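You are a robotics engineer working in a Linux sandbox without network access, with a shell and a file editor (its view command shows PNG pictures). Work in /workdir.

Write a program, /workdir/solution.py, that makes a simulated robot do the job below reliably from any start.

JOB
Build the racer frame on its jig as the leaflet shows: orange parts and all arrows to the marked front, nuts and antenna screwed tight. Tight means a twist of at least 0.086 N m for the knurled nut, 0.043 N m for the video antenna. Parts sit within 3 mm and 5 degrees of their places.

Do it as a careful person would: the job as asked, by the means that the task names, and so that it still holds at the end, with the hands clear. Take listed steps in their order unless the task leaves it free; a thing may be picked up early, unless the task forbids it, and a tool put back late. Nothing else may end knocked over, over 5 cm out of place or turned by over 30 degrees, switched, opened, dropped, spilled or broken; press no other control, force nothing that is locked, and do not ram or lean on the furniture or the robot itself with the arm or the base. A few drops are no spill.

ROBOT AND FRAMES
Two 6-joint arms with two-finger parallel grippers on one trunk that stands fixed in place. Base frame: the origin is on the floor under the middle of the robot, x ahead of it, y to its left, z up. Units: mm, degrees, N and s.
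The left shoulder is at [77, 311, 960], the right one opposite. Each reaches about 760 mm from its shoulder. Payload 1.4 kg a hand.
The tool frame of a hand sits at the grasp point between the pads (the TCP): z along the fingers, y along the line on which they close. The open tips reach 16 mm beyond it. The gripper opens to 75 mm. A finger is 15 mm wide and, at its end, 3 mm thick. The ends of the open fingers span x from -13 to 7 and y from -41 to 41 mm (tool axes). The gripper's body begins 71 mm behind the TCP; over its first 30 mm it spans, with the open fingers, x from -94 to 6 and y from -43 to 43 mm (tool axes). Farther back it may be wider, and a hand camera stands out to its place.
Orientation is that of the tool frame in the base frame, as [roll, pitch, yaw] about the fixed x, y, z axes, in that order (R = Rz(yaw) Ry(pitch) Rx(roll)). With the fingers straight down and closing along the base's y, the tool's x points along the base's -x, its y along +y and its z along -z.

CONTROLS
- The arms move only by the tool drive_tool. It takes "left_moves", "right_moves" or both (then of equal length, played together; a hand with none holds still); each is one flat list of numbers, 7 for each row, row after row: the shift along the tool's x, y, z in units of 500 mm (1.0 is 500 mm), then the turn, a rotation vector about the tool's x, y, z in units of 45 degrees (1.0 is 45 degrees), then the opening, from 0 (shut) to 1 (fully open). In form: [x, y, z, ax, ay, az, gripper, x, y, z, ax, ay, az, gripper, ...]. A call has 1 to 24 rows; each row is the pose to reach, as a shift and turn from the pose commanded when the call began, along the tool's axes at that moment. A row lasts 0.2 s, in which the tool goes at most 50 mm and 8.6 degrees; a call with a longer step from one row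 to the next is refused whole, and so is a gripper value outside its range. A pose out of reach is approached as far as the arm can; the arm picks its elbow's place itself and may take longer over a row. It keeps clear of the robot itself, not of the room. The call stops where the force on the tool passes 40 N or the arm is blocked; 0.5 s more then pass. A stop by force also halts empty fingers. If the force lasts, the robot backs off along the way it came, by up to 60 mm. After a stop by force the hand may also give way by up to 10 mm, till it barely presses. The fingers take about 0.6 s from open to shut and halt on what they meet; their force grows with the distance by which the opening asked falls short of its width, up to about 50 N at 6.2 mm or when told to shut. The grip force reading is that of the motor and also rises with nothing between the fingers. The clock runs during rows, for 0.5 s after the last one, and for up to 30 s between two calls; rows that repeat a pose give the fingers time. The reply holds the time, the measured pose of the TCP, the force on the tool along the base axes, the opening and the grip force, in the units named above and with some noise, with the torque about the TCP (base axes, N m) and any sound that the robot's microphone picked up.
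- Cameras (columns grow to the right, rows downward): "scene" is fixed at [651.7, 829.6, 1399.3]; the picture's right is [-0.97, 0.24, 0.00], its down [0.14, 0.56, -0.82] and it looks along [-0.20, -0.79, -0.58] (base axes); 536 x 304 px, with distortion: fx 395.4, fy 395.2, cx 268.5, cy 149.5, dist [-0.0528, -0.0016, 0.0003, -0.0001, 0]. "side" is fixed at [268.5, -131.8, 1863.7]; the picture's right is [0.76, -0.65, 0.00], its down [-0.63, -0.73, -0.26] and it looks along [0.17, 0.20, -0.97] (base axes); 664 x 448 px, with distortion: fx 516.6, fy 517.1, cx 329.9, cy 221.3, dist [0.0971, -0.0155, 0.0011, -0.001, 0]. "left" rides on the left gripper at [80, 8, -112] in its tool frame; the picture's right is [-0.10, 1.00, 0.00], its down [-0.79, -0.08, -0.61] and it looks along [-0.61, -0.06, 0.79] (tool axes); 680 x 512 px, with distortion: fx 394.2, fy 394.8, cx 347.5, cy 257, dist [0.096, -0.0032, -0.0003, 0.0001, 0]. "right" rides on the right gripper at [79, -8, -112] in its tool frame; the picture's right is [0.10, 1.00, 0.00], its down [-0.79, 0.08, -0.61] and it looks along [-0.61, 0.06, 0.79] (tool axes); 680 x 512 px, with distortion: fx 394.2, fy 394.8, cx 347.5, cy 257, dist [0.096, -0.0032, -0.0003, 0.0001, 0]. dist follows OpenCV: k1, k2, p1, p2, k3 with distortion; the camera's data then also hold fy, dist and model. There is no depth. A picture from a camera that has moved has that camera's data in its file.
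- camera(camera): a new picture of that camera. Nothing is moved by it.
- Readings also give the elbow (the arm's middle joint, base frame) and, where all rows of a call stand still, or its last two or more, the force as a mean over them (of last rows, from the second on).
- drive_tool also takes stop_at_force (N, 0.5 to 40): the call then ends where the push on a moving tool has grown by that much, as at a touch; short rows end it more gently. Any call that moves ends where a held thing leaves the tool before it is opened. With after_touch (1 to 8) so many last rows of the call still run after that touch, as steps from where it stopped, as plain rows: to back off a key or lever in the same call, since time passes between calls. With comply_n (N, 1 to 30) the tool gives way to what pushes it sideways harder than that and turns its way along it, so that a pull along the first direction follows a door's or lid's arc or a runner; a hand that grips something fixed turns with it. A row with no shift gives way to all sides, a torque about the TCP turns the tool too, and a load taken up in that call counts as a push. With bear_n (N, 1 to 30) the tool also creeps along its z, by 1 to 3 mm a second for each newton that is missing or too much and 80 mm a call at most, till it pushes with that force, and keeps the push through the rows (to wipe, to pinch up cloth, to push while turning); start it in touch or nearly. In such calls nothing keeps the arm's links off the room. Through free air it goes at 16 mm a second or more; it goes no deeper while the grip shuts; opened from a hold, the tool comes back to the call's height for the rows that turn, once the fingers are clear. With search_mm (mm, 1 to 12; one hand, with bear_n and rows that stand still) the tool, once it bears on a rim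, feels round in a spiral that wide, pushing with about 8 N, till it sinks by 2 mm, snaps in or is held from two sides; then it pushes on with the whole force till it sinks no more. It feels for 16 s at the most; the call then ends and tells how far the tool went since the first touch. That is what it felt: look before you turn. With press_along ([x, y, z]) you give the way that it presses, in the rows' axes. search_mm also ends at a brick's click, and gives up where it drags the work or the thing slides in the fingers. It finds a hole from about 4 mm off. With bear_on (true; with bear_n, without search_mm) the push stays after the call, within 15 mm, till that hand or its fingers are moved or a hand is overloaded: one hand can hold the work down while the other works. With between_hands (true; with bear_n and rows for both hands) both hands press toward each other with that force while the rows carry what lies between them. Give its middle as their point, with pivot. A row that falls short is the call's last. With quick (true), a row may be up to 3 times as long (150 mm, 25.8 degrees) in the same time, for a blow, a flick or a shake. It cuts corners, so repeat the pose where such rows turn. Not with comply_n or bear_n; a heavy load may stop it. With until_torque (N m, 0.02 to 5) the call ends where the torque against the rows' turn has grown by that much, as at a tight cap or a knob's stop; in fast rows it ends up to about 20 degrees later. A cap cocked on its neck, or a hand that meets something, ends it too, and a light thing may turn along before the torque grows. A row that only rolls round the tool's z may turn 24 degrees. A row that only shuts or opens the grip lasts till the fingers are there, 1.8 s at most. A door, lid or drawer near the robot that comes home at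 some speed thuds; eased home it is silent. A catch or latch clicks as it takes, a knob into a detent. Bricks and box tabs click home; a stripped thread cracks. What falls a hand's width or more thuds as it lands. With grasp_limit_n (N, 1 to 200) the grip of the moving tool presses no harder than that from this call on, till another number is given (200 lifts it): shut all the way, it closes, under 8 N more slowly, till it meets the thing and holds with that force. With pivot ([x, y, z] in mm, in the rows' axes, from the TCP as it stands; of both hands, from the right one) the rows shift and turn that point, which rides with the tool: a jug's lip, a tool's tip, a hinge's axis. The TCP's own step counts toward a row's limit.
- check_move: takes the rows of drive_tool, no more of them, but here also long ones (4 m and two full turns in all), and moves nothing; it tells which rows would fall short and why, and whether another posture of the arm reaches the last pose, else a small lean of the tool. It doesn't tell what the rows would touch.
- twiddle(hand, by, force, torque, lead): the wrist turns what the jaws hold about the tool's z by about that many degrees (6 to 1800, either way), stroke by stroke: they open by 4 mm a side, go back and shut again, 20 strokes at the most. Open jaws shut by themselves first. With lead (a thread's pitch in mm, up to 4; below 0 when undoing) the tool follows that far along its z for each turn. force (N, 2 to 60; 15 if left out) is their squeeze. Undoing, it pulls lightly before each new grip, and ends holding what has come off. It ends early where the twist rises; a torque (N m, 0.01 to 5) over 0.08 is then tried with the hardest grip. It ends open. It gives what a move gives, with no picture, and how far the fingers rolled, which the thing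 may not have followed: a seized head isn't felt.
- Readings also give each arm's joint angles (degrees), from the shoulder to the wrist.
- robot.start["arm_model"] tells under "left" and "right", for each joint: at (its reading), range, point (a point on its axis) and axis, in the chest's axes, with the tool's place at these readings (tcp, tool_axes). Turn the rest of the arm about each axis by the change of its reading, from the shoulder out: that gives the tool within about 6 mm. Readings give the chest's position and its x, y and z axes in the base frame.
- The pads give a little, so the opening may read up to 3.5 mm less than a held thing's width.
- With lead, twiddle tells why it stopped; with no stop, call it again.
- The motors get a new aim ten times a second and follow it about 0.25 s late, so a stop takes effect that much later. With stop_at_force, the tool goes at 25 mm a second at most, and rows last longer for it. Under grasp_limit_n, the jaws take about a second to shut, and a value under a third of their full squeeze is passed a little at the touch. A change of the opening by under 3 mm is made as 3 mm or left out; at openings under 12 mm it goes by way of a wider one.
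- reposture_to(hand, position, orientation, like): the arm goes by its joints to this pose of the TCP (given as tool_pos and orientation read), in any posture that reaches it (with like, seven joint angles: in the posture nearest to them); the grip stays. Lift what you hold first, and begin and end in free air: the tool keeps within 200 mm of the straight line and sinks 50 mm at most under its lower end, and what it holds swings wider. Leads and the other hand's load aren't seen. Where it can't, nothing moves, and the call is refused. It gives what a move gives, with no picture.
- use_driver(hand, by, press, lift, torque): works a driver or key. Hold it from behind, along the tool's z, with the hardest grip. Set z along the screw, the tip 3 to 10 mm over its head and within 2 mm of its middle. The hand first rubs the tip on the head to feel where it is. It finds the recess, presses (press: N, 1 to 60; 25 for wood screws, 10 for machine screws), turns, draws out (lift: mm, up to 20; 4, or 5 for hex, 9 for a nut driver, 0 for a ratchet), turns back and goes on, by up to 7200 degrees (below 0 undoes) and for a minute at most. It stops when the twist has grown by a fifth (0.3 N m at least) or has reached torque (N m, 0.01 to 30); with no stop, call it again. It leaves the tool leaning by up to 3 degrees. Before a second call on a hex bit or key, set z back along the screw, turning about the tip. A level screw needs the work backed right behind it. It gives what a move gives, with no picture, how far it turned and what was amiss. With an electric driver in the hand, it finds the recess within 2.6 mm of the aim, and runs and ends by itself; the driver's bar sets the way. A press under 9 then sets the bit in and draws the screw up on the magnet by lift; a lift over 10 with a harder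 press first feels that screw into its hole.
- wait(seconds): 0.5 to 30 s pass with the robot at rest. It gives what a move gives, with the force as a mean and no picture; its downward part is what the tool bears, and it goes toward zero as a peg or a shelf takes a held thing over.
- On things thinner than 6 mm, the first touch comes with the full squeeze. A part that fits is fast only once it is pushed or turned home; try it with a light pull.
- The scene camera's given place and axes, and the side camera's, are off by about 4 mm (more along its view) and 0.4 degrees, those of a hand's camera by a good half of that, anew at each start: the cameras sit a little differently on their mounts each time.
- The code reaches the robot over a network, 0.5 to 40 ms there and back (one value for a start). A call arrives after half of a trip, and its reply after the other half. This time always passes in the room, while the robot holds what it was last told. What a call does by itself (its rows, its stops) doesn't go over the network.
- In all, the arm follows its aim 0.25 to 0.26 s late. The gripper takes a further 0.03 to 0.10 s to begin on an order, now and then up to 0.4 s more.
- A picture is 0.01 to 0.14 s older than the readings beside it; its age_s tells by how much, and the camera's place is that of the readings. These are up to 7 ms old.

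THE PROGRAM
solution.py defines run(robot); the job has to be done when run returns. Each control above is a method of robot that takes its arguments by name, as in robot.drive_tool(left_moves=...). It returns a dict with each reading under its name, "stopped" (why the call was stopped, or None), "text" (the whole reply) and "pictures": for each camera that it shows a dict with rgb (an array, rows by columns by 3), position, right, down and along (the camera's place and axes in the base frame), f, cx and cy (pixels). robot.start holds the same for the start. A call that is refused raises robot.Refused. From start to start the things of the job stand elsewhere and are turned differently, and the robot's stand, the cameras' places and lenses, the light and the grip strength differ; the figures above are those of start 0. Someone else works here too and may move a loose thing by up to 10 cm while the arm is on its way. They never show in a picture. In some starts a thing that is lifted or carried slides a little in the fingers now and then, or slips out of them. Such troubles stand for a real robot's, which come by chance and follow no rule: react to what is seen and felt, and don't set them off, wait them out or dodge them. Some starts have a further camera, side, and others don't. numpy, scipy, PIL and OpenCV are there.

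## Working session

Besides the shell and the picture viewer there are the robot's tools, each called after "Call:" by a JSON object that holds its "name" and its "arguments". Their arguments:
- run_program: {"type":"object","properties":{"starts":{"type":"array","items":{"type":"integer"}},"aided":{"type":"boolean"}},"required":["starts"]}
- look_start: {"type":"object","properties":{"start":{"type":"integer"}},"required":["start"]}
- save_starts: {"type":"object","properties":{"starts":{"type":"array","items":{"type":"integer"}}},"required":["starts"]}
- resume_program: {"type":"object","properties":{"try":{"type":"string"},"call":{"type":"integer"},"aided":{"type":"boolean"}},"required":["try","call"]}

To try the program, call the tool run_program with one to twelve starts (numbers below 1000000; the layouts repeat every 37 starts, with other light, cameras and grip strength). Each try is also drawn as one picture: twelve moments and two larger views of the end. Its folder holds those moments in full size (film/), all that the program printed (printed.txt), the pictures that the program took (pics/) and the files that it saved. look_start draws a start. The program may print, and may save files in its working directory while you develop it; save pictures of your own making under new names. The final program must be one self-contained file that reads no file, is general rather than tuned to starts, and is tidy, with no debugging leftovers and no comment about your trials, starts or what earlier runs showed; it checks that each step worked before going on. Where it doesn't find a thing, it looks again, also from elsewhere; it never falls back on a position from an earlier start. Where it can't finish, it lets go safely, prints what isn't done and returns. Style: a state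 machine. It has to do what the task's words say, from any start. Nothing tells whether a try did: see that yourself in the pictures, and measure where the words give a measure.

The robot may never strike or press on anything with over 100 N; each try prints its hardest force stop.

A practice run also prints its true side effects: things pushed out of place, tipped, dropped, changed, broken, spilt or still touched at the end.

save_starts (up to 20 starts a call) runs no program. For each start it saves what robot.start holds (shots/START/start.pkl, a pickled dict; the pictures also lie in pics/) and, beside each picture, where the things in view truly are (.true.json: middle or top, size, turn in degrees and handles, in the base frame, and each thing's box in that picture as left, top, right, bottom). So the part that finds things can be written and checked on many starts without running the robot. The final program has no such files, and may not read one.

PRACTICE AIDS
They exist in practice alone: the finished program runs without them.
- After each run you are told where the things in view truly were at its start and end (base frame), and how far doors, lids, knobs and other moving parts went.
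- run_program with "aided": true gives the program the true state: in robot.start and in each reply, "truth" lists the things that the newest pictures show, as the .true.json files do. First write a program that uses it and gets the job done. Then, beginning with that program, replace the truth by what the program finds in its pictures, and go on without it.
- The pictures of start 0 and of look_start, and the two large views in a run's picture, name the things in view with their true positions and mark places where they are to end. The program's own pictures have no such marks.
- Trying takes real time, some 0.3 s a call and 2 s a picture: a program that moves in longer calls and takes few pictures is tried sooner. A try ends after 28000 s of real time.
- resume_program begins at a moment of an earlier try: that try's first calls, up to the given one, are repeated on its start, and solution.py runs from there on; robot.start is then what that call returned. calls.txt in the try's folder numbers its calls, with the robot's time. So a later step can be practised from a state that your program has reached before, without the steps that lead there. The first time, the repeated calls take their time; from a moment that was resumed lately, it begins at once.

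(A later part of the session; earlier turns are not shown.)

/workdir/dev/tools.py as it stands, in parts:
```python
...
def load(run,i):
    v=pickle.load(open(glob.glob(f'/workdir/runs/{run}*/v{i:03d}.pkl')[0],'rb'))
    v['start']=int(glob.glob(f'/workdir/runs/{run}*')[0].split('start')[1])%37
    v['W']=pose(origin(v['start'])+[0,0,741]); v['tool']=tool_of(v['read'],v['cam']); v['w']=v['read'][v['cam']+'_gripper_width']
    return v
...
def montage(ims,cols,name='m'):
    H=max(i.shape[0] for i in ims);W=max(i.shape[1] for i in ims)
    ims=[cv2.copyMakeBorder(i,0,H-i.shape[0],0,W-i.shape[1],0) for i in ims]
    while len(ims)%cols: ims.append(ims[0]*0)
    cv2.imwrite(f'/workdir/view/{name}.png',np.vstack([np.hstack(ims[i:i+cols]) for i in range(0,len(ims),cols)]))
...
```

```bash
cd /workdir; cat src/20_models.py src/25_colour.py src/30_vision.py
```

```text
# ---------------------------------------------------------------- the things

ORANGE, BLUE, PURPLE, GREEN, RED, GOLD, GREY, WHITE, DARK, WOOD = range(10)
CORNERS = np.array([(1, 1), (-1, 1), (-1, -1), (1, -1)])
INNER, OUTER = 15.25, 28


def arrow(tip, neck, tail, wide, narrow):
    return np.array([(tip, 0), (neck, -wide), (neck, -narrow), (tail, -narrow),
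                     (tail, narrow), (neck, narrow), (neck, wide)])


def board_shape():
    s = Shape(2)
    s.prism(oblong(-179.46, 119.44, -339.34, 339.18, 6.95), -11, 0, step=9)
    for corner in CORNERS:
        s.prism(circle(10.93, 24, corner * 80), 0, 19.77, WHITE)
    for end in (turn(), turn(z=180)):
        wall, side, top = 72.73, 20.78, 19.84
        s.prism(oblong(wall, 77.7, -side, side), 0, top, WHITE, T=end, step=3)
        cheek = oblong(52.26, wall, 15.5, side)
        for outline in (cheek, cheek[::-1] * [1, -1]):
            s.prism(outline, 0, top, T=end, step=3)
    s.slab(oblong(-72, 72, -15, 15), 0, 18)
    for y in (195.75, 277.53):
        s.prism(oblong(-154.6, 93.92, -4, 4) + [0, y], 0, 8, step=8)
    return s


def base_shape():
    s = Shape(1.5)
    outline = softened(quartered([(72.6, 13.08), (72.51, 15.4), (66, 15.69), (50, 15.01), (40.45, 14.41), (35.88, 35.34), (22.56, 36.56), (10.18, 20.38)]))
    s.prism(outline, 18, 20, convex=False)
    s.fill(outline, 20, GREY, 8)
    s.line(arrow(-69.75, -63.28, -58.44, 5.44, 2.0), 20)
    s.slab(oblong(-72, 72, -15, 15), 18, 20)
    s.slab(oblong(-30, 30, -21, 21), 18, 20)
    for x in (1, -1):
        s.slab(np.vstack([circle(8, 8, (x * OUTER, y)) for y in (OUTER, -OUTER)]), 18, 20)
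    for corner in CORNERS:
        thick, thin_pin = 1.99, 1.49
        s.lathe([(thick, 20), (thick, 60.34), (1.07, 62.47)], at=corner * OUTER, n=12, step=2)
        s.lathe([(thin_pin, 20), (thin_pin, 47.58), (0.82, 49.43)], at=corner * INNER, n=12, step=2)
    return s


def finger_shape():
    """The finger on the tool's +y side, with its pad at y = 0."""
    s = Shape(1.5)
    rings = [level(oblong(x0, x1, 0, y), z) for z, x0, x1, y in (
        (-71, -60, 6.0, 27.0), (-30, -33.0, 6.1, 11.0), (-8, -18.0, 6.2, 6.0), (16.0, -1.0, 6.3, 2.5))]
    s.loft(rings, convex=False)
    for pair in zip(rings, rings[1:]):
        s.lump(np.vstack(pair))
    s.slab(oblong(-94, 8, -45, 28), -86, -71)
    return s


def waisted_plate():
    s = Shape(1.5)
    outline = softened(quartered([(41.06, 19.41), (33.46, 37.08), (20.8, 34.66), (10.1, 20.53)]))
    s.prism(outline, 0, 2, convex=False)
    s.fill(outline, 2, GREY, 7)
    s.slab(oblong(-38, 38, -21, 21), 0, 2)
    for x in (1, -1):
        s.slab(outline[outline[:, 0] * x > 18][::2], 0, 2)
    for corner in CORNERS:
        s.line(circle(2.44, 12, corner * OUTER), 2)
    return s


def clamp_shape():
    s = waisted_plate()
    for corner in CORNERS:
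        s.line(circle(1.89, 12, corner * INNER), 2)
    return s


def top_shape():
    s = waisted_plate()
    s.prism(rounded(quartered([(33.79, 10.5, 2), (15.13, 14.56, 0)])), 2, 3.71)
    return s


def circuit_board(half, colour, grommet):
    s = Shape(1.2)
    s.prism(oblong(-half, half, -half, half, 2.56), 3.85, 3.89, colour)
    for corner in CORNERS:
        s.lathe([(2.46, 0), (3.37, 7.23)], grommet, corner * INNER, 12)
        s.line(circle(1.76, 12, corner * INNER), 7.55)
    return s


def speed_shape():
    s = circuit_board(19.93, GREEN, PURPLE)
    long, wide, top = 14.97, 11.05, 7.41
    s.prism(oblong(-long, long, -wide, wide, 1), 4.59, top, GREEN)
    mark = arrow(-13.25, -5.6, 0.04, 6.66, 2.44)
    s.line(mark, top)
    s.fill(mark, top, WHITE, 2)
    return s


def flight_shape():
    s = circuit_board(18.97, RED, WHITE)
    s.prism(oblong(-4.71, 4.45, 11.53, 18.9), 4.01, 7.36, WHITE)
    s.prism(oblong(-6.66, 6.38, -18.23, -13.15), 4.22, 7.17, WHITE)
    s.prism(oblong(13.59, 18.15, -6.44, 6.61), 7.1, 7.14, WHITE)
    s.prism(oblong(0.33, 11.34, -5.43, 5.58), 4.12, 5.57, GREY)
    mark = arrow(-17.41, -8.79, -2.1, 7.09, 2.66)
    s.line(mark, 4.27)
    s.fill(mark, 4.6, WHITE, 2)
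    return s


def nut_shape():
    s = Shape(1)
    r, rim, bevel, top = 7.58, 6.82, 0.93, 10.07
    s.lathe([(rim, 0), (r, bevel), (r, top - bevel), (rim, top)], PURPLE)
    s.line(circle(1.96, 12), top)
    return s


def motor_shape(colour):
    """A motor arm along +x, with the motor's axis at the origin."""
    s = Shape(1.5)
    outline = softened(mirrored([(16.4, 4.88), (6.94, 12.24), (-11.81, 11.4), (-22.11, 6.02), (-35.35, 6.18), (-92.41, 6.26), (-97.59, 5.46), (-99.29, 2.17)]))
    s.prism(outline, 0, 5, convex=False)
    s.slab(oblong(-101, -10, -6, 6), 0, 5)
    s.slab(circle(13, 12), 0, 5)
    bell, lid, shaft = 13.01, 21.62, 1.82
    s.lathe([(bell, 7.92), (bell, lid - 1), (12.58, lid)])
    s.paint(level(circle(bell, 40), 15), colour, level(circle(1, 40), 0))
    s.lathe([(shaft, lid + 2), (shaft, 40.01)], n=12)
    s.prism(oblong(-55.61, -24.61, -1, 1) * [1, 3.77], 5, 7.78, colour)
    s.fill(oblong(-100, -60, -6, 6), 5, GREY, 5)
    for x, r in ((OUTER, 1.75), (INNER, 1.31)):
        s.line(circle(r, 12, ((x - 80) * math.sqrt(2), 0)), 5)
    return s


def colour_maps(rgb):
    return np.zeros((10,)+rgb.shape[:2],np.uint8)


# ---------------------------------------------------------------- pictures

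def thin(rows, most):
    return rows if len(rows) <= most else rows[np.linspace(0, len(rows) - 1, most).astype(int)]


class Fit:
    """A pose in the camera's frame, its covariance (own frame) and how well edges agree."""

    def __init__(self, T, cov, share=0.0, count=0):
        self.T, self.cov, self.share, self.count = T, cov, share, count


class View:
    """One picture with its lens, and the means to find edge models in it."""

    BINS = 8

    def __init__(self, picture):
        self.rgb = np.ascontiguousarray(picture["rgb"])
        self.height, self.width = self.rgb.shape[:2]
        self.focal = np.array([picture["f"], picture.get("fy", picture["f"])])
        self.centre = np.array([picture["cx"], picture["cy"]])
        self.dist = np.asarray(picture.get("dist", np.zeros(5)), float)
        axes = np.column_stack([picture["right"], picture["down"], picture["along"]])
        u, _, vt = np.linalg.svd(axes)
        self.given = pose(picture["position"], u @ vt)
        self.smooth = cv2.GaussianBlur(self.rgb.astype(np.float32), (0, 0), 0.7)
        self.fingers = []
        self._maps = {}
        self._colours = None
        steps = np.linalg.norm(self.smooth[2::3, 2::3] - self.smooth[:-2:3, :-2:3], axis=2)
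        self.grain = max(1.0, float(np.percentile(steps, 35)))

    def project(self, points):
        depth = np.maximum(points[..., 2], 1.0)
        x, y = np.clip(points[..., 0] / depth, -2, 2), np.clip(points[..., 1] / depth, -2, 2)
        k1, k2, p1, p2 = self.dist[:4]
        r = x * x + y * y
        gain = 1 + r * (k1 + k2 * r)
        u = x * gain + 2 * p1 * x * y + p2 * (r + 2 * x * x)
        v = y * gain + 2 * p2 * x * y + p1 * (r + 2 * y * y)
        return np.stack([u, v], -1) * self.focal + self.centre

    def rays(self, pixels):
        K = np.array([[self.focal[0], 0, self.centre[0]], [0, self.focal[1], self.centre[1]], [0, 0, 1]])
        flat = cv2.undistortPoints(np.asarray(pixels, float).reshape(-1, 1, 2), K, self.dist)[:, 0]
        return np.column_stack([flat, np.ones(len(flat))])

    def within(self, points, border=4):
        uv = self.project(points)
        return ((points[..., 2] > 30) & (uv[..., 0] > border) & (uv[..., 0] < self.width - border)
                & (uv[..., 1] > border) & (uv[..., 1] < self.height - border))

    def uncovered(self, points, bodies):
        keep = self.within(points)
        keep[keep] = ~hidden(points[keep], self.fingers, 1.2)
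        keep[keep] = ~hidden(points[keep], bodies)
        return keep

    def visible(self, edges, T, bodies):
        """The edge rows of a thing at T that this picture should show."""
        seen = move_edges(edges, T)
        front1, front2 = ((seen[:, :3] * seen[:, k:k + 3]).sum(1) < 0 for k in (6, 9))
        keep = np.where(seen[:, 12] > 0, front1 != front2, front1 | front2)
        keep &= np.abs((unit(seen[:, :3]) * seen[:, 3:6]).sum(1)) < 0.985
        keep[keep] = self.uncovered(seen[keep, :3], bodies)
        return edges[keep]

    def outline(self, edges, T):
        """Pixels of the edge rows, and their unit normals in the picture."""
        points = apply(T, edges[:, :3])
        uv = self.project(points)
        along = unit(self.project(points + 0.1 * edges[:, 3:6] @ T[:3, :3].T) - uv)
        return uv, along[:, ::-1] * [1, -1]

    def contrast(self, step, brightness):
        return step / (self.grain + 0.03 * brightness + 1.0)

    def edge_map(self, blur):
        """For each direction, how near each pixel is to an edge of that direction."""
        if 0 not in self._maps:
            gx, gy = (cv2.Sobel(self.smooth, cv2.CV_32F, *d, scale=0.25) for d in ((1, 0), (0, 1)))
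            ones = np.ones((1, 3), np.float32)
            xx, yy, xy = (cv2.transform(g, ones) for g in (gx * gx, gy * gy, gx * gy))
            size, angle = cv2.cartToPolar(xx - yy, 2 * xy)
            strength = self.contrast(np.sqrt(size), cv2.transform(self.smooth, ones / 3))
            strength = np.clip((strength - 1.2) / 3.5, 0, 1)
            maps = [strength * np.clip(np.cos(angle - np.float32(2 * math.pi * k / self.BINS)), 0, 1) ** 2
                    for k in range(self.BINS)]
            self._maps[0] = (255 * np.array(maps)).astype(np.uint8)
        if blur not in self._maps:
            disc = cv2.getStructuringElement(cv2.MORPH_ELLIPSE, (2 * blur - 1,) * 2)
            self._maps[blur] = np.array([cv2.blur(cv2.dilate(m, disc), (2 * blur + 1,) * 2)
                                         for m in self._maps[0]])
        return self._maps[blur]

    def lookup(self, maps, layer, uv):
        u = np.clip(uv[..., 0] + 0.5, 0, self.width - 1).astype(np.int32)
        v = np.clip(uv[..., 1] + 0.5, 0, self.height - 1).astype(np.int32)
        return maps[layer, v, u] / np.float32(255)

    def scores(self, edges, spots, T, twists, blur):
        """Agreement with the picture of the poses T * twists."""
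        w = twists[:, 3:]
        angle = np.linalg.norm(w, axis=1)[:, None, None] + 1e-9
        K = np.cross(np.eye(3), w[:, None, :]) / angle
        R = (T[:3, :3] @ (np.eye(3) + np.sin(angle) * K + (1 - np.cos(angle)) * K @ K)).astype(np.float32)
        t = apply(T, twists[:, :3]).astype(np.float32)[:, None]

        def pixels(rows):
            return self.project(rows[:, :3].astype(np.float32) @ R.transpose(0, 2, 1) + t)

        normal = self.outline(edges, T)[1]
        layer = np.round(np.arctan2(normal[:, 1], normal[:, 0]) / math.pi * self.BINS).astype(int) % self.BINS
        score = self.lookup(self.edge_map(blur), layer, pixels(edges)).mean(1)
        if len(spots):
            score = score + self.lookup(self.colours(), spots[:, 6].astype(int), pixels(spots)).mean(1)
        return score

    def search(self, edges, spots, T, cov, count=600, keep=3):
        """The best few poses within a covariance, from rounds of ever finer random tries."""
        edges, spots = thin(edges, 160), thin(spots, 60)
        root = np.linalg.cholesky(cov)
        J = self.jacobian(edges, T, None).reshape(-1, 6)
        reach = math.sqrt(np.mean((J @ root) ** 2) * 6)
        precision = J.T @ J / len(J)
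        white = RNG.standard_normal((count, 6))
        white[0] = 0
        blurs = [b for b in (8, 4, 2, 1) if b <= max(1, reach / 1.5)]
        for blur in blurs + [1]:
            value = np.concatenate([self.scores(edges, spots, T, w @ root.T, blur)
                                    for w in np.array_split(white, 1 + len(white) // 600)])
            order = np.argsort(-value + 0.002 * (white ** 2).sum(1))
            best = self.distinct(white[order], root.T @ precision @ root, blur, 12)
            local = np.linalg.cholesky(np.linalg.inv(4 * np.eye(6) + 3 * root.T @ precision @ root / blur ** 2))
            white = np.vstack([best, np.repeat(best, 30, 0) + RNG.standard_normal((30 * len(best), 6)) @ local.T])
        return [T @ untwist(root @ w) for w in self.distinct(best, root.T @ precision @ root, 2, keep)]

    @staticmethod
    def distinct(ranked, metric, pixels, most):
        chosen = []
        while len(ranked) and len(chosen) < most:
            chosen.append(ranked[0])
            d = ranked - ranked[0]
            ranked = ranked[((d @ metric) * d).sum(1) > (0.7 * pixels) ** 2]
        return np.array(chosen)

    def jacobian(self, edges, T, normal):
        """Pixel motion of the edge rows for a twist of T: along normals, or both ways."""
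        if normal is None:
            return np.stack([self.jacobian(edges, T, np.tile(n, (len(edges), 1))) for n in np.eye(2)], 1)
        p = apply(T, edges[:, :3])
        depth = np.maximum(p[:, 2:], 1.0)
        g = np.column_stack([normal, -(normal * p[:, :2] / depth).sum(1)]) * self.focal[0] / depth @ T[:3, :3]
        return np.column_stack([g, np.cross(edges[:, :3], g)])

    def crossings(self, uv, normal, reach):
        """Where edges cross each normal within reach: offsets, and their strength (0 to 1)."""
        offsets = np.arange(-reach - 2, reach + 3)
        profile = 0
        for side in (-1.2, 0, 1.2):
            at = (uv + side * normal[:, ::-1] * [1, -1])[:, None] + offsets[:, None] * normal[:, None]
            profile = profile + cv2.remap(self.smooth, at.astype(np.float32), None, cv2.INTER_LINEAR,
                                          borderMode=cv2.BORDER_REPLICATE) / 3
        step = np.linalg.norm(profile[:, 2:] - profile[:, :-2], axis=2)
        a, b, c = step[:, :-2], step[:, 1:-1], step[:, 2:]
        strength = np.clip((self.contrast(b, profile[:, 2:-2].mean(2)) - 1.0) / 3.5, 0, 1)
        strength *= (b >= a) & (b > c)
        return offsets[2:-2] + np.clip((c - a) / (2 * (2 * b - a - c) + 1e-6), -0.5, 0.5), strength

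    def matches(self, edges, T, scale):
        """For each edge row: its normal, the way to the likeliest edge, and a weight."""
        uv, normal = self.outline(edges, T)
        offset, strength = self.crossings(uv, normal, int(2 * scale) + 2)
        weight = strength / (1 + (offset / scale) ** 2) ** 2
        i = np.arange(len(uv)), weight.argmax(1)
        offset, weight = offset[i], weight[i]
        if scale < 2 and len(uv) > 4:
            found = uv + offset[:, None] * normal
            rivals = cKDTree(uv).query(found, 4)[1]
            gaps = np.abs(((found[:, None] - uv[rivals]) * normal[rivals]).sum(2))
            parallel = np.abs((normal[rivals] * normal[:, None]).sum(2)) > 0.97
            close = np.linalg.norm(found[:, None] - uv[rivals], axis=2) < 4
            weight = weight * ~(parallel & close & (gaps < np.abs(offset)[:, None] - 0.4)).any(1)
        return normal, offset, weight

    def refine(self, edges, T, prior, cov, scales=(2.5, 1.6, 1.0, 0.8)):
        """Moves T onto the picture's edges, against a prior pose with its covariance."""
        edges = thin(edges, 900)
        stiffness = np.linalg.inv(cov)
        for scale in scales:
            normal, offset, weight = self.matches(edges, T, scale)
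            J = self.jacobian(edges, T, normal)
            strength = weight * (1 + (offset / scale) ** 2) ** 2
            trust = 1 / (0.5 ** 2 * max(2.0, len(edges) / 80))
            away, step = twist(inv(prior) @ T), np.zeros(6)
            for _ in range(4):
                weight = trust * strength / (1 + ((offset - J @ step) / scale) ** 2) ** 2
                H = J.T @ (J * weight[:, None]) + stiffness
                step = np.linalg.solve(H, J.T @ (weight * offset) - stiffness @ away)
            T = T @ untwist(step)
        share = float(np.mean(np.sqrt(strength) * (np.abs(offset - J @ step) < 1.1)))
        return Fit(T, np.linalg.inv(H), share, len(edges))

    def colours(self):
        if self._colours is None:
            self._colours = colour_maps(self.smooth)
        return self._colours
```

```bash
cd /workdir; cat dev/tools.py dev/ba.py dev/build.py dev/t4.py dev/lib0.py dev/kin0.py
```

```text
import pickle,glob,json,sys,time,os
sys.path.insert(0,'/workdir/dev')
from sol import *
np.set_printoptions(precision=2,suppress=True,linewidth=200)
from rect0 import origin
def tool_of(read,h): return pose(read[h+'_tool_pos'])@turn(*read[h+'_orientation'])
def load(run,i):
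    v=pickle.load(open(glob.glob(f'/workdir/runs/{run}*/v{i:03d}.pkl')[0],'rb'))
    v['start']=int(glob.glob(f'/workdir/runs/{run}*')[0].split('start')[1])%37
    v['W']=pose(origin(v['start'])+[0,0,741]); v['tool']=tool_of(v['read'],v['cam']); v['w']=v['read'][v['cam']+'_gripper_width']
    return v
def draw(view,items,sc=1,crop=None,flip=True):
    im=cv2.resize(view.rgb[...,::-1],None,fx=sc,fy=sc,interpolation=cv2.INTER_CUBIC)
    for edges,T,col in items:
        for u,w in (view.project(apply(T,edges[:,:3]))+.5)*sc-.5:
            if 0<=u<im.shape[1]-1 and 0<=w<im.shape[0]-1:
                if sc>=3: cv2.circle(im,(int(u*8),int(w*8)),8,col,-1,cv2.LINE_AA,3)
                else: im[int(w+.5),int(u+.5)]=col
    if crop is not None:
        x0,y0,x1,y1=(int(max(0,c*sc)) for c in crop); im=im[y0:y1,x0:x1]
    return np.ascontiguousarray(im[::-1,::-1] if flip else im)
def montage(ims,cols,name='m'):
    H=max(i.shape[0] for i in ims);W=max(i.shape[1] for i in ims)
    ims=[cv2.copyMakeBorder(i,0,H-i.shape[0],0,W-i.shape[1],0) for i in ims]
    while len(ims)%cols: ims.append(ims[0]*0)
    cv2.imwrite(f'/workdir/view/{name}.png',np.vstack([np.hstack(ims[i:i+cols]) for i in range(0,len(ims),cols)]))
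def ortho(view,T,xr,yr,res=8,grid=5):
    """plane z=0 of T; picture x right = plane x, up = plane y"""
    xs=np.arange(xr[0],xr[1],1/res);ys=np.arange(yr[1],yr[0],-1/res);X,Y=np.meshgrid(xs,ys)
    uv=view.project(apply(T,np.stack([X,Y,X*0],-1))).astype(np.float32)
    im=cv2.remap(view.rgb[...,::-1].copy(),uv,None,cv2.INTER_CUBIC)
    im=(255*(im/255.)**0.75).astype(np.uint8)
    for x in range(int(np.ceil(xr[0]/grid))*grid,int(xr[1]),grid):
        for y in range(int(np.ceil(yr[0]/grid))*grid,int(yr[1]),grid):
            p=(int(round((x-xr[0])*res)),int(round((yr[1]-y)*res)))
            cv2.circle(im,p,2 if x%(2*grid)==0 and y%(2*grid)==0 else 1,(255,255,0) if x and y else (255,0,255),-1)
        if x%(2*grid)==0: cv2.putText(im,str(x),(int((x-xr[0])*res)-6,10),0,.35,(0,255,255))
    for y in range(int(np.ceil(yr[0]/grid))*grid,int(yr[1]),grid):
        if y%(2*grid)==0: cv2.putText(im,str(y),(0,int((yr[1]-y)*res)+3),0,.35,(0,255,255))
    return im
def fingers_at(F,Tt,w): return [(F,Tt@shift(y=w/2)),(F,Tt@turn(z=0)@np.diag([1,-1,1,1.])@shift(y=w/2))]
"""bundle adjustment of float literals in model functions"""
from tools import *
import ast,sol,scipy.linalg
SRC='/workdir/src/20_models.py'
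class Params:
    def __init__(s,funcs):
        s.src=open(SRC).read();s.tree=ast.parse(s.src);s.nodes=[];s.owner=[]
        for f in s.tree.body:
            if isinstance(f,ast.FunctionDef) and f.name in funcs:
                skip=set()
                for n in ast.walk(f):
                    if isinstance(n,ast.Call) and getattr(n.func,'id',getattr(n.func,'attr',''))in('Shape','slab','fill','paint','lump'): skip|={id(m) for m in ast.walk(n)}
                for n in ast.walk(f):
                    if isinstance(n,ast.Constant) and type(n.value) is float and id(n) not in skip: s.nodes.append(n);s.owner.append(f.name)
        s.x=np.array([n.value for n in s.nodes]);s.x0=s.x.copy()
    def ns(s,x):
        for n,v in zip(s.nodes,x): n.value=float(v)
        d=dict(vars(sol));exec(compile(s.tree,'m','exec'),d);return d
    def write(s):
        lines=s.src.split('\n')
        for n,v in sorted(zip(s.nodes,s.x),key=lambda a:(a[0].lineno,-a[0].col_offset)):
            l=lines[n.lineno-1];lines[n.lineno-1]=l[:n.col_offset]+(f'{v:.2f}' if f'{v:.2f}'[-1]!='0' else f'{v:.1f}')+l[n.end_col_offset:]
        open(SRC,'w').write('\n'.join(lines))
_p=sol.pieces
def shapes_and_jac(P,exprs):
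    out={};ns=P.ns(P.x);rec={}
    for e in exprs:
        rec[e]=[]
        def pc(l,st,r=rec[e]): r.append(_p(l,st));return r[-1]
        sol.pieces=pc;out[e]=[eval(e,ns),{}]
    lump,cover,fill=Shape.lump,Shape._cover,Shape.fill
    Shape.lump=Shape._cover=Shape.fill=lambda *a,**k:None
    def uses(e,f):
        names={n.id for n in ast.walk(ast.parse(e)) if isinstance(n,ast.Name)}
        for _ in range(2):
            for g in P.tree.body:
                if isinstance(g,ast.FunctionDef) and g.name in names: names|={n.id for n in ast.walk(g) if isinstance(n,ast.Name)}
        return f in names
    for k in range(len(P.x)):
        x=P.x.copy();x[k]+=0.01;ns=P.ns(x)
        for e in exprs:
            if not uses(e,P.owner[k]): continue
            it=iter(rec[e]);sol.pieces=lambda l,st:next(it)
            out[e][1][k]=((eval(e,ns).edges[:,:3]-out[e][0].edges[:,:3])/0.01).astype(np.float32)
    sol.pieces=_p;Shape.lump,Shape._cover,Shape.fill=lump,cover,fill
    return out
def adjust(P,views,bodies,scales,sig=1.0,extra=None):
    """views: dict(V,T,prior,cov,bodies=[keys],Tt,w); bodies: key->dict(expr,T,prior,cov or None)"""
    exprs=sorted({b['expr'] for b in bodies.values()})
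    keys=[k for k,b in bodies.items() if b['cov'] is not None]
    n=len(P.x);bi={k:n+6*i for i,k in enumerate(keys)};v0=n+6*len(keys);N=v0+6*len(views)
    for scale in scales:
        S=shapes_and_jac(P,exprs);F=P.ns(P.x)['finger_shape']()
        H=np.zeros((N,N));g=np.zeros(N)
        H[range(n),range(n)]+=1/sig**2;g[:n]+=(P.x0-P.x)/sig**2
        def prior(i,T,T0,cov):
            K=np.linalg.inv(cov);H[i:i+6,i:i+6]+=K;g[i:i+6]-=K@twist(inv(T0)@T)
        for k in keys: prior(bi[k],bodies[k]['T'],bodies[k]['prior'],bodies[k]['cov'])
        stat={}
        for j,v in enumerate(views):
            V=v['V'];vi=v0+6*j;prior(vi,v['T'],v['prior'],v['cov'])
            V.fingers=fingers_at(F,v['Tt'],v['w']) if v.get('Tt') is not None else []
            occ=[(S[bodies[k]['expr']][0],v['T']@bodies[k]['T']) for k in v['bodies']];v['drawn']=[];sh=[]
            for k,(shape,T) in zip(v['bodies'],occ):
                E=V.visible(np.column_stack([shape.edges,np.arange(len(shape.edges))]),T,occ)
                if len(E)<5: continue
                idx=E[:,13].astype(int);normal,off,w=V.matches(E,T,scale);J=V.jacobian(E,T,normal)
                D=S[bodies[k]['expr']][1];cols=list(D)+list(range(vi,vi+6))
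                M=[np.array([(D[p][idx]*J[:,:3]).sum(1) for p in D]).T.reshape(len(E),-1),J@adjoint(inv(bodies[k]['T']))]
                if k in bi: M.append(J);cols+=list(range(bi[k],bi[k]+6))
                M=np.hstack(M);H[np.ix_(cols,cols)]+=M.T@(M*w[:,None]);g[cols]+=M.T@(w*off)
                good=(w>0.05)&(np.abs(off)<1.1);stat.setdefault(bodies[k]['expr'],[]).append((len(E),good.sum(),(off[good]**2).sum()));sh.append((len(E),good.sum()))
                v['drawn']+=[(E[good],T,(255,255,0)),(E[~good],T,(255,0,255))]
            v['share']=sum(b for a,b in sh)/max(1,sum(a for a,b in sh))
        d=scipy.linalg.solve(H,g,assume_a='pos')*1.25
        P.x=P.x+d[:n]
        for k in keys: bodies[k]['T']=bodies[k]['T']@untwist(d[bi[k]:bi[k]+6])
        for j,v in enumerate(views): v['T']=v['T']@untwist(d[v0+6*j:v0+6*j+6])
    for e,a in stat.items():
        a=np.sum(a,0);print(f'{e}: n {a[0]:.0f} good {a[1]/a[0]:.2f} rms {np.sqrt(a[2]/a[1]):.2f}',end='; ')
    print()
def truth_things(s):
    things={}
    for f in glob.glob(f'/workdir/shots/{s}/pics/*.true.json'):
        for t in json.load(open(f))['things']: things[(t['name'],tuple(t['centre']))]=t
    return list(things.values())
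KINDS={'orange motor arm':('motor_shape(0)',(-44,0,20),0),'blue motor arm':('motor_shape(1)',(-44,0,20),0),'arm clamp':('clamp_shape()',(0,0,1),90),'top plate':('top_shape()',(0,0,2),90),
 'speed controller':('speed_shape()',(0,0,4),90),'flight controller':('flight_shape()',(0,0,4),90),'knurled nut':('nut_shape()',(0,0,5),0),
 'camera cage':('cage_shape()',(-19.7,0,15.3),90),'tail mount':('tail_shape()',(18.2,0,19.4),90),'video antenna':('antenna_shape()',(0,0,27),90)}
def scene_bodies(run,s,bodies):
    o=origin(s)+[0,0,741];keys=['board',(run,'base')]
    bodies['board']=dict(expr='board_shape()',T=np.eye(4),cov=None)
    bodies[run,'base']=dict(expr='base_shape()',T=np.eye(4),prior=np.eye(4),cov=spread([.5,.5,.02],np.array([.02,.02,.3])))
    for i,t in enumerate(truth_things(s)):
        if t['name'] not in KINDS or t['tilt']>0: continue
        e,c,yaw=KINDS[t['name']]
        if not hasattr(sol,e.split('(')[0]): continue
        T=pose(np.array(t['centre'])-o)@turn(z=t['yaw']+yaw)@pose(-np.array(c,float));T[2,3]=t['foot_top_z'][0]-741
        bodies[run,i]=dict(expr=e,T=T,prior=T,cov=spread([1,1,.3 if 'contr' in t['name'] else .05],np.array([.1,.1,1])));keys.append((run,i))
    return keys
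def mkview(run,i,T,keys):
    v=load(run,i);V=View(v['pic']);T0=inv(V.given)@v['W']
    return dict(V=V,T=T,prior=T0,cov=carry(spread(15,5),inv(v['W'])@v['tool']),bodies=keys,Tt=inv(V.given)@v['tool'],w=v['w'],run=run,i=i,v=v)
import glob,sys
src=''.join(open(f).read() for f in sorted(glob.glob('/workdir/src/*.py')))
open('/workdir/dev/sol.py','w').write(src)
if len(sys.argv)>1:
    extra=''.join('\n\n'+open(f'/workdir/dev/{n}.py').read() for n in sys.argv[1:] if n!='final')
    open('/workdir/solution.py','w').write(src+extra)
from tools import *
from kin0 import Kin
poses=pickle.load(open('dev/poses.pkl','rb'))
def feats(K,q,Tt,M):
    p,R,P,A=K.fk(q,True)
    # twist of tool frame (own frame) per unit
    J=np.vstack([R.T@np.cross(A,p-P).T,R.T@A.T])
    coms=[((P[1]+P[2])/2,1.2,1),((P[2]+P[3])/2,1.0,2),((P[3]+P[4])/2,.4,3),(P[5],.4,4),(p+R@[-40,0,-90],.7,5)]
    tau=np.array([sum(np.cross(c-P[i],[0,0,-9.81*m])@A[i] for c,m,k in coms if k>=i)/1000 for i in range(6)])
    return J,tau
allr={}
for run in ('007_start16','007_start34','007_start27','007_start24','006'):
  for h in('left','right'):
    vs=[load(r,i)|{'T':T} for (r,i),T in poses.items() if r==run and not(run in('007_start24','007_start34') and i%2)];vs=[v for v in vs if v['cam']==h]
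    if len(vs)<7: continue
    K=Kin(pickle.load(open(f"shots/{vs[0]['start']}/start.pkl",'rb')),h)
    rows=[];Y=[];mounts=[];fke=[]
    for v in vs:
        G=View(v['pic']).given;M=inv(v['tool'])@G;mounts.append(twist(M))
        q=np.array(v['read'][h+'_joint angles'])[K.idx];fke.append(np.abs(K.fk(q)[0]-v['tool'][:3,3]).max())
        true=v['W']@inv(v['T'])@inv(M);y=twist(inv(G@inv(M))@true)
        J,tau=feats(K,q,v['tool'],M)
        rows.append(dict(off=J*DEG,flex=J*tau*DEG,sign=J*np.tanh(tau/0.1)*DEG,cam=adjoint(M)@np.sqrt(spread(2.5,.25)),base=adjoint(inv(v['tool'])@shift(60,300 if h=='left' else -300,920))@np.sqrt(spread(1,.3)),gain=J*(q-K.at)*DEG*0.01));Y.append(y)
    W=np.array([1,1,1,1/DEG/.3,1/DEG/.3,1/DEG/.3])/.4
    print(run,h,len(vs),'fk err',max(fke).round(1),'mount sd',np.std(mounts,0)[:3])
    for use in(['off','cam'],['off','cam','flex'],['off','cam','flex','base'],['off','cam','flex','sign'],['off','cam','flex','gain']):
        sc={'off':2,'flex':.5,'sign':.4,'cam':1,'base':1,'gain':1}
        X=np.array([np.hstack([r[u]*sc[u] for u in use])*W[:,None] for r in rows]);y=np.array(Y)*W
        def sol_(X,y): X=X.reshape(-1,X.shape[-1]);return np.linalg.solve(X.T@X+np.eye(X.shape[1]),X.T@y.ravel())
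        th=sol_(X,y);res=(y-X@th)/W
        loo=np.array([(y[i]-X[i]@sol_(np.delete(X,i,0),np.delete(y,i,0)))/W for i in range(len(y))])
        f=lambda r:np.sqrt([(r[:,:3]**2).mean(),(r[:,3:]**2).mean()/DEG**2])
        print('   ',use[2:],f(res),'loo',f(loo),*(['off',th[:6]*2,'cam',th[6:9]*2.5,'flex',th[12:18]*.5] if use[2:]==['flex'] else []))
from base0 import *
from kin0 import Kin
def ori(yaw,tilt,roll=0): return Rz(yaw)@Ry(-tilt)@Rx(roll)@DOWN
LOG=[]
class Arm2:
    def __init__(s,robot,h):
        s.r=robot;s.h=h;s.last=robot.start;s.g=1.0;s.K=Kin(pickle.load(open('/workdir/shots/0/start.pkl','rb')),h)
    def pose(s):
        return np.array(s.last[s.h+'_tool_pos'],float),rpy(s.last[s.h+'_orientation'])
    def q(s): return np.array(s.last[s.h+'_joint angles'])[s.K.idx]
    def go(s,p=None,R=None,g=None,v=40,w=7,hold=1,**kw):
        cp,cR=s.pose()
        p=cp if p is None else np.array(p,float); R=cR if R is None else R
        s.tp,s.tR=p,R
        if g is not None: s.g=g
        d=cR.T@(p-cp); rv=Rot.from_matrix(cR.T@R).as_rotvec(degrees=True)
        n=int(max(1,np.ceil(np.linalg.norm(d)/v),np.ceil(np.linalg.norm(rv)/w)))
        if n>21:
            s.go(cp+(p-cp)/2,cR@Rot.from_rotvec(rv/2,degrees=True).as_matrix(),v=v,w=w,hold=0,**kw)
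            return s.go(p,R,v=v,w=w,hold=hold,**kw)
        rows=[]
        for i in list(range(1,n+1))+[n]*hold:
            rows+=list(d*i/n/500)+list(rv*i/n/45)+[s.g]
        s.last=s.r.drive_tool(**{s.h+'_moves':[float(x) for x in rows]},**kw)
        return s.last
    def show(s,tag=''):
        p,R=s.pose()
        print(tag,s.h,'t',s.last['t'],'pos',p,'err',p-s.tp,'rerr',Rot.from_matrix(R@s.tR.T).as_rotvec(degrees=True),'F',s.last[s.h+'_force'],'w',s.last[s.h+'_gripper_width'],'stop',s.last['stopped'])
    def snap(s,cam=None,tag=''):
        r=s.r.camera(camera=cam or s.h)
        pic=r['pictures'][cam or s.h]
        LOG.append(dict(pic=pic,cam=cam or s.h,tag=tag,truth=r.get('truth'),read={k:v for k,v in s.last.items() if k not in('pictures','text','truth')}))
        pickle.dump(LOG[-1],open(f'v{len(LOG)-1:03d}.pkl','wb'))
        return pic
    def view(s,p,R,tag=''):
        q,e=s.K.ik(np.array(p,float),R,margin=2)
        if e>1: print('unreach',tag,p);return
        s.go(p,R,hold=2);s.show(f'{len(LOG)} '+tag);return s.snap(tag=tag)
import numpy as np,pickle
from base0 import *
class Kin:
    def __init__(s,start,h):
        m=start['arm_model'][h]; idx=[0,1,3,4,5,6]
        s.idx=idx
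        s.at=np.array(m['at'])[idx]; s.rng=np.array(m['range'])[idx]
        C=np.array(start['chest axes']).T; c=np.array(start['chest position'])
        s.pt=np.array(m['point'])[idx]@C.T+c; s.ax=np.array(m['axis'])[idx]@C.T
        s.ax/=np.linalg.norm(s.ax,axis=1)[:,None]
        s.tcp=C@np.array(m['tcp'])+c; s.R=Rot.from_matrix(C@np.array(m['tool_axes']).T).as_matrix()
    def fk(s,q,full=False):
        R=np.eye(3);t=np.zeros(3);P=[];A=[]
        for i in range(6):
            P.append(R@s.pt[i]+t);A.append(R@s.ax[i])
            Ri=cv2.Rodrigues(s.ax[i]*np.radians(q[i]-s.at[i]))[0]
            t=t+R@(s.pt[i]-Ri@s.pt[i]);R=R@Ri
        if full: return R@s.tcp+t,R@s.R,np.array(P),np.array(A)
        return R@s.tcp+t,R@s.R
    def ik(s,p,R,q0=None,it=60,margin=0):
        q=s.at.copy() if q0 is None else np.array(q0,float)
        for k in range(it):
            pp,RR,P,A=s.fk(q,True)
            e=np.r_[p-pp,200*cv2.Rodrigues(R@RR.T)[0].ravel()]
            if np.linalg.norm(e)<0.05: break
            J=np.vstack([np.cross(A,pp-P).T,200*A.T])
            dq=np.degrees(np.linalg.solve(J.T@J+20*np.eye(6),J.T@e))
            dq*=min(1,20/np.abs(dq).max())
            q=np.clip(q+dq,s.rng[:,0]+margin,s.rng[:,1]-margin)
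        return q,np.linalg.norm(e)
if __name__=='__main__':
    for n in range(37):
        st=pickle.load(open(f'shots/{n}/start.pkl','rb'))
        print(n,st['left_tool_pos'],st['right_tool_pos'],end=' | ' if n%2==0 else '\n')
    print()
    st=pickle.load(open('shots/0/start.pkl','rb'))
    K=Kin(st,'right')
    for z in (770,850):
      for tilt in (0,10,20,30,40,50,60):
        ok=[]
        for r in range(100,800,5):
            q,e=K.ik(np.array([60+r,-300,z]),Ry(-tilt)@DOWN,margin=2)
            if e<1: ok.append(r);qq=q
        print(z,tilt,min(ok),max(ok),qq)
```

```bash
cd /workdir; cat dev/mont.py dev/t3.py dev/rect0.py dev/base0.py; python3 -c "
import sys;sys.path.insert(0,'dev')
from tools import *
ims=[load('006',i)['pic']['rgb'][::-1,::-1,::-1] for i in (0,1)]
montage([cv2.resize(np.ascontiguousarray(i),None,fx=1.3,fy=1.3,interpolation=cv2.INTER_CUBIC) for i in ims],2)
"
```

```text
import sys,pickle,cv2,numpy as np,glob
# usage: mont.py run cols scale crop(x0,y0,x1,y1 or -) idx...
run=glob.glob(f'/workdir/runs/{sys.argv[1]}*')[0]; cols=int(sys.argv[2]); sc=float(sys.argv[3]); crop=sys.argv[4]
ims=[]
for a in sys.argv[5:]:
    c=crop
    if ':' in a: a,c=a.split(':')
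    v=pickle.load(open(f'{run}/v{int(a):03d}.pkl','rb'))
    im=np.ascontiguousarray(v['pic']['rgb'][::-1,::-1,::-1])
    if c!='-':
        x0,y0,x1,y1=map(int,c.split(',')); im=im[y0:y1,x0:x1]
    im=cv2.resize(im,None,fx=sc,fy=sc,interpolation=cv2.INTER_CUBIC if sc>1 else cv2.INTER_AREA)
    cv2.putText(im,f"{a} {v.get('tag','')}",(3,14),0,0.45,(0,255,255),1); ims.append(im)
H=max(i.shape[0] for i in ims);W=max(i.shape[1] for i in ims)
ims=[cv2.copyMakeBorder(i,0,H-i.shape[0],0,W-i.shape[1],0) for i in ims]
while len(ims)%cols: ims.append(ims[0]*0)
cv2.imwrite('/workdir/view/m.png',np.vstack([np.hstack(ims[i:i+cols]) for i in range(0,len(ims),cols)]))
from ba import *
poses=pickle.load(open('dev/poses.pkl','rb'));bodies={};views=[];K={}
for (run,i),T in poses.items():
    if run in('007_start24','007_start34') and i%2: continue
    if run not in K: K[run]=scene_bodies(run,load(run,i)['start'],bodies)
    views.append(mkview(run,i,T,K[run]))
P=Params('board_shape base_shape waisted_plate clamp_shape top_shape circuit_board speed_shape flight_shape nut_shape motor_shape'.split())
t=time.time();adjust(P,views,bodies,(3,3,2.5,2,2,1.5,1.5,1.2,1,1,1,1));print(time.time()-t);P.write()
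for v in views: poses[v['run'],v['i']]=v['T']
pickle.dump(poses,open('/workdir/dev/poses.pkl','wb'))
print([(v['run'],v['i']) for v in views if v['share']<0.55])
for k,b in bodies.items():
    if k[1]=='base': print(k,twist(b['T'])*[1,1,1,57,57,57])
g=lambda r,i,c:[draw(v['V'],v['drawn'],2,c) for v in views if (v['run'],v['i'])==(r,i)][0]
montage([g('006',3,(0,0,380,280)),g('006',46,(60,0,440,280)),g('007_start16',6,(140,20,520,300)),g('007_start16',1,(150,50,530,330))],2)
import json,pickle,glob
from base0 import *
def origin(s):
    for f in glob.glob(f'/workdir/shots/{s}/pics/*.true.json'):
        for t in json.load(open(f))['things']:
            if t['name']=='arm clamp': return np.array([t['centre'][0]-55,t['centre'][1]+163,0.])
def proj(pic,P):
    C=(P-pic['position'])@np.array([pic['right'],pic['down'],pic['along']]).T
    x=C[...,0]/C[...,2];y=C[...,1]/C[...,2];r=x*x+y*y;k=pic['dist'];d=1+k[0]*r+k[1]*r*r
    return np.stack([pic['f']*(x*d+2*k[2]*x*y+k[3]*(r+2*x*x))+pic['cx'],pic['fy']*(y*d+k[2]*(r+2*y*y)+2*k[3]*x*y)+pic['cy']],-1)
if __name__=='__main__':
    xs=np.arange(280,-260,-0.6);ys=np.arange(400,-440,-0.6)
    Y,X=np.meshgrid(ys,xs);ims=[]
    for s in range(37):
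        st=pickle.load(open(f'shots/{s}/start.pkl','rb'));o=origin(s);pic=st['pictures']['side']
        uv=proj(pic,np.stack([X,Y,X*0+752],-1)+o).astype(np.float32)
        ims.append(cv2.remap(pic['rgb'],uv[...,0],uv[...,1],cv2.INTER_CUBIC))
    ref=np.median(ims,0).astype(np.uint8)
    for it in range(2):
      out=[]
      for im in ims:
        a=cv2.cvtColor(ref,cv2.COLOR_RGB2GRAY)[280:720,100:1200].astype(np.float32);b=cv2.cvtColor(im,cv2.COLOR_RGB2GRAY)[280:720,100:1200].astype(np.float32)
        d,_=cv2.phaseCorrelate(cv2.GaussianBlur(a,(0,0),2),cv2.GaussianBlur(b,(0,0),2),cv2.createHanningWindow(a.shape[::-1],cv2.CV_32F))
        out.append(cv2.warpAffine(im,np.float32([[1,0,-d[0]],[0,1,-d[1]]]),im.shape[1::-1]))
      ref=np.median(out,0).astype(np.uint8)
    im=ref[...,::-1].copy()
    for v in range(-400,401,50):
        i=int((400-v)/0.6);cv2.line(im,(i,0),(i,im.shape[0]),(255,255,0),1) if v%100==0 else 0;cv2.putText(im,str(v),(i,12),0,.4,(0,255,255))
        j=int((280-v)/0.6);cv2.line(im,(0,j),(im.shape[1],j),(255,255,0),1) if v%100==0 else 0;cv2.putText(im,str(v),(0,j),0,.4,(0,255,255))
    cv2.imwrite('view/m.png',(im*0.3+ref[...,::-1]*0.7).astype(np.uint8))
import numpy as np, cv2, os, sys, pickle, time
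from scipy.spatial.transform import Rotation as Rot
np.set_printoptions(precision=2,suppress=True,linewidth=200)
def rpy(a): return Rot.from_euler('xyz',a,degrees=True).as_matrix()
def Rz(a): return rpy([0,0,a])
def Ry(a): return rpy([0,a,0])
def Rx(a): return rpy([a,0,0])
DOWN=np.diag([-1.,1,-1])
class Arm:
    def __init__(s,robot,h):
        s.r=robot;s.h=h;s.last=robot.start;s.g=1.0
        s.cp,s.cR=s.pose()
    def pose(s):
        return np.array(s.last[s.h+'_tool_pos'],float),rpy(s.last[s.h+'_orientation'])
    def go(s,p=None,R=None,g=None,v=40,w=7,hold=1,**kw):
        p=s.cp if p is None else np.array(p,float); R=s.cR if R is None else R
        if g is not None: s.g=g
        d=s.cR.T@(p-s.cp); rv=Rot.from_matrix(s.cR.T@R).as_rotvec(degrees=True)
        n=int(max(1,np.ceil(np.linalg.norm(d)/v),np.ceil(np.linalg.norm(rv)/w)))
        if n>22:
            s.go(s.cp+(p-s.cp)/2,s.cR@Rot.from_rotvec(rv/2,degrees=True).as_matrix(),v=v,w=w,hold=0,**kw)
            return s.go(p,R,v=v,w=w,hold=hold,**kw)
        rows=[]
        for i in list(range(1,n+1))+[n]*hold:
            rows+=list(d*i/n/500)+list(rv*i/n/45)+[s.g]
        s.last=s.r.drive_tool(**{s.h+'_moves':[float(x) for x in rows]},**kw)
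        s.cp,s.cR=p,R
        return s.last
    def show(s,tag=''):
        p,R=s.pose()
        print(tag,s.h,'t',s.last['t'],'pos',p,'err',p-s.cp,'rerr',Rot.from_matrix(R@s.cR.T).as_rotvec(degrees=True),'F',s.last[s.h+'_force'],'w',s.last[s.h+'_gripper_width'],'stop',s.last['stopped'])
```

View /workdir/view/m.png

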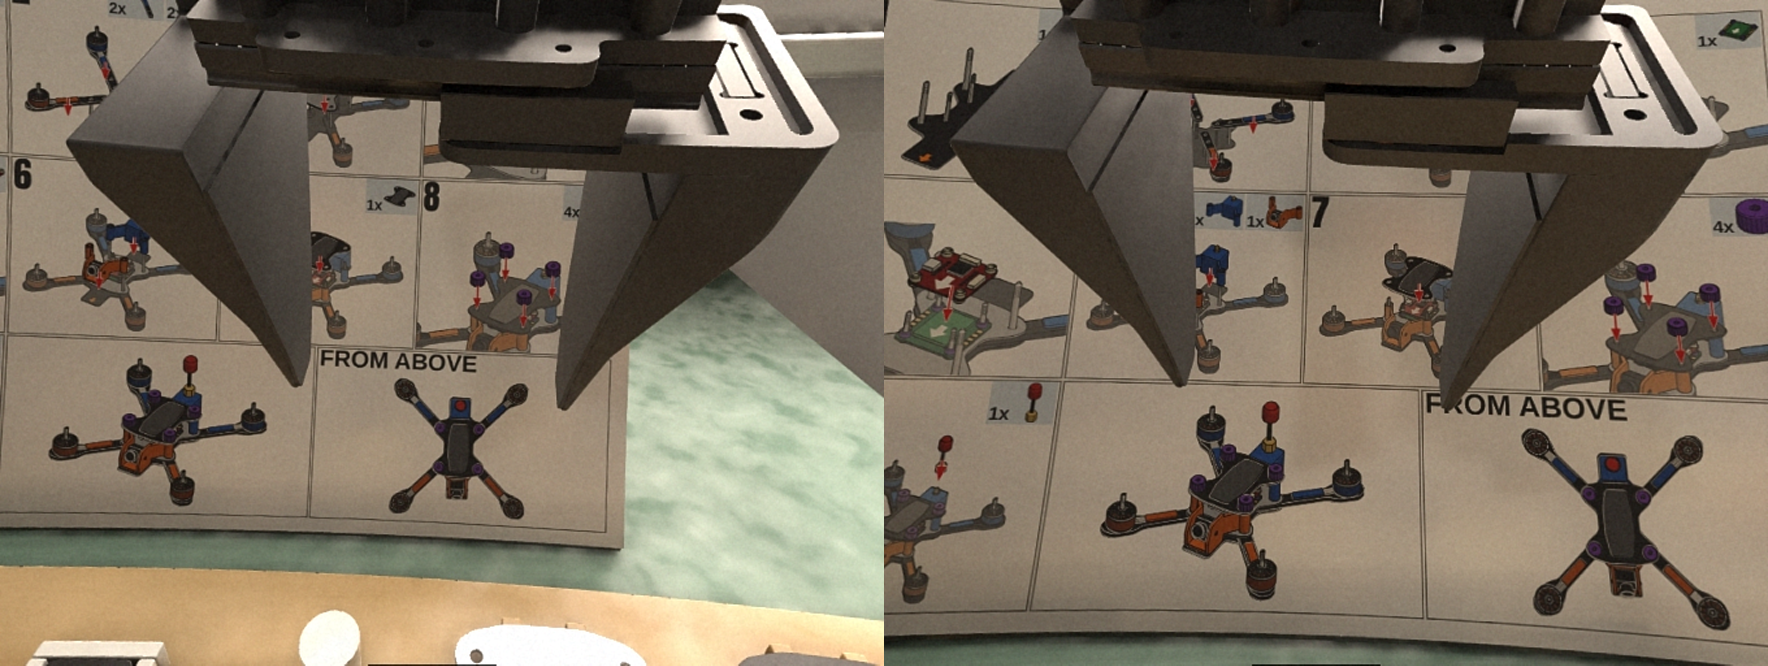

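```bash
cd /workdir; python3 dev/mont.py 006 4 0.62 - 20 21 22 23 24 25 26 27 28 29 30 31 32 33 34 35 36 37 38 39
```

```text
(no output)
```

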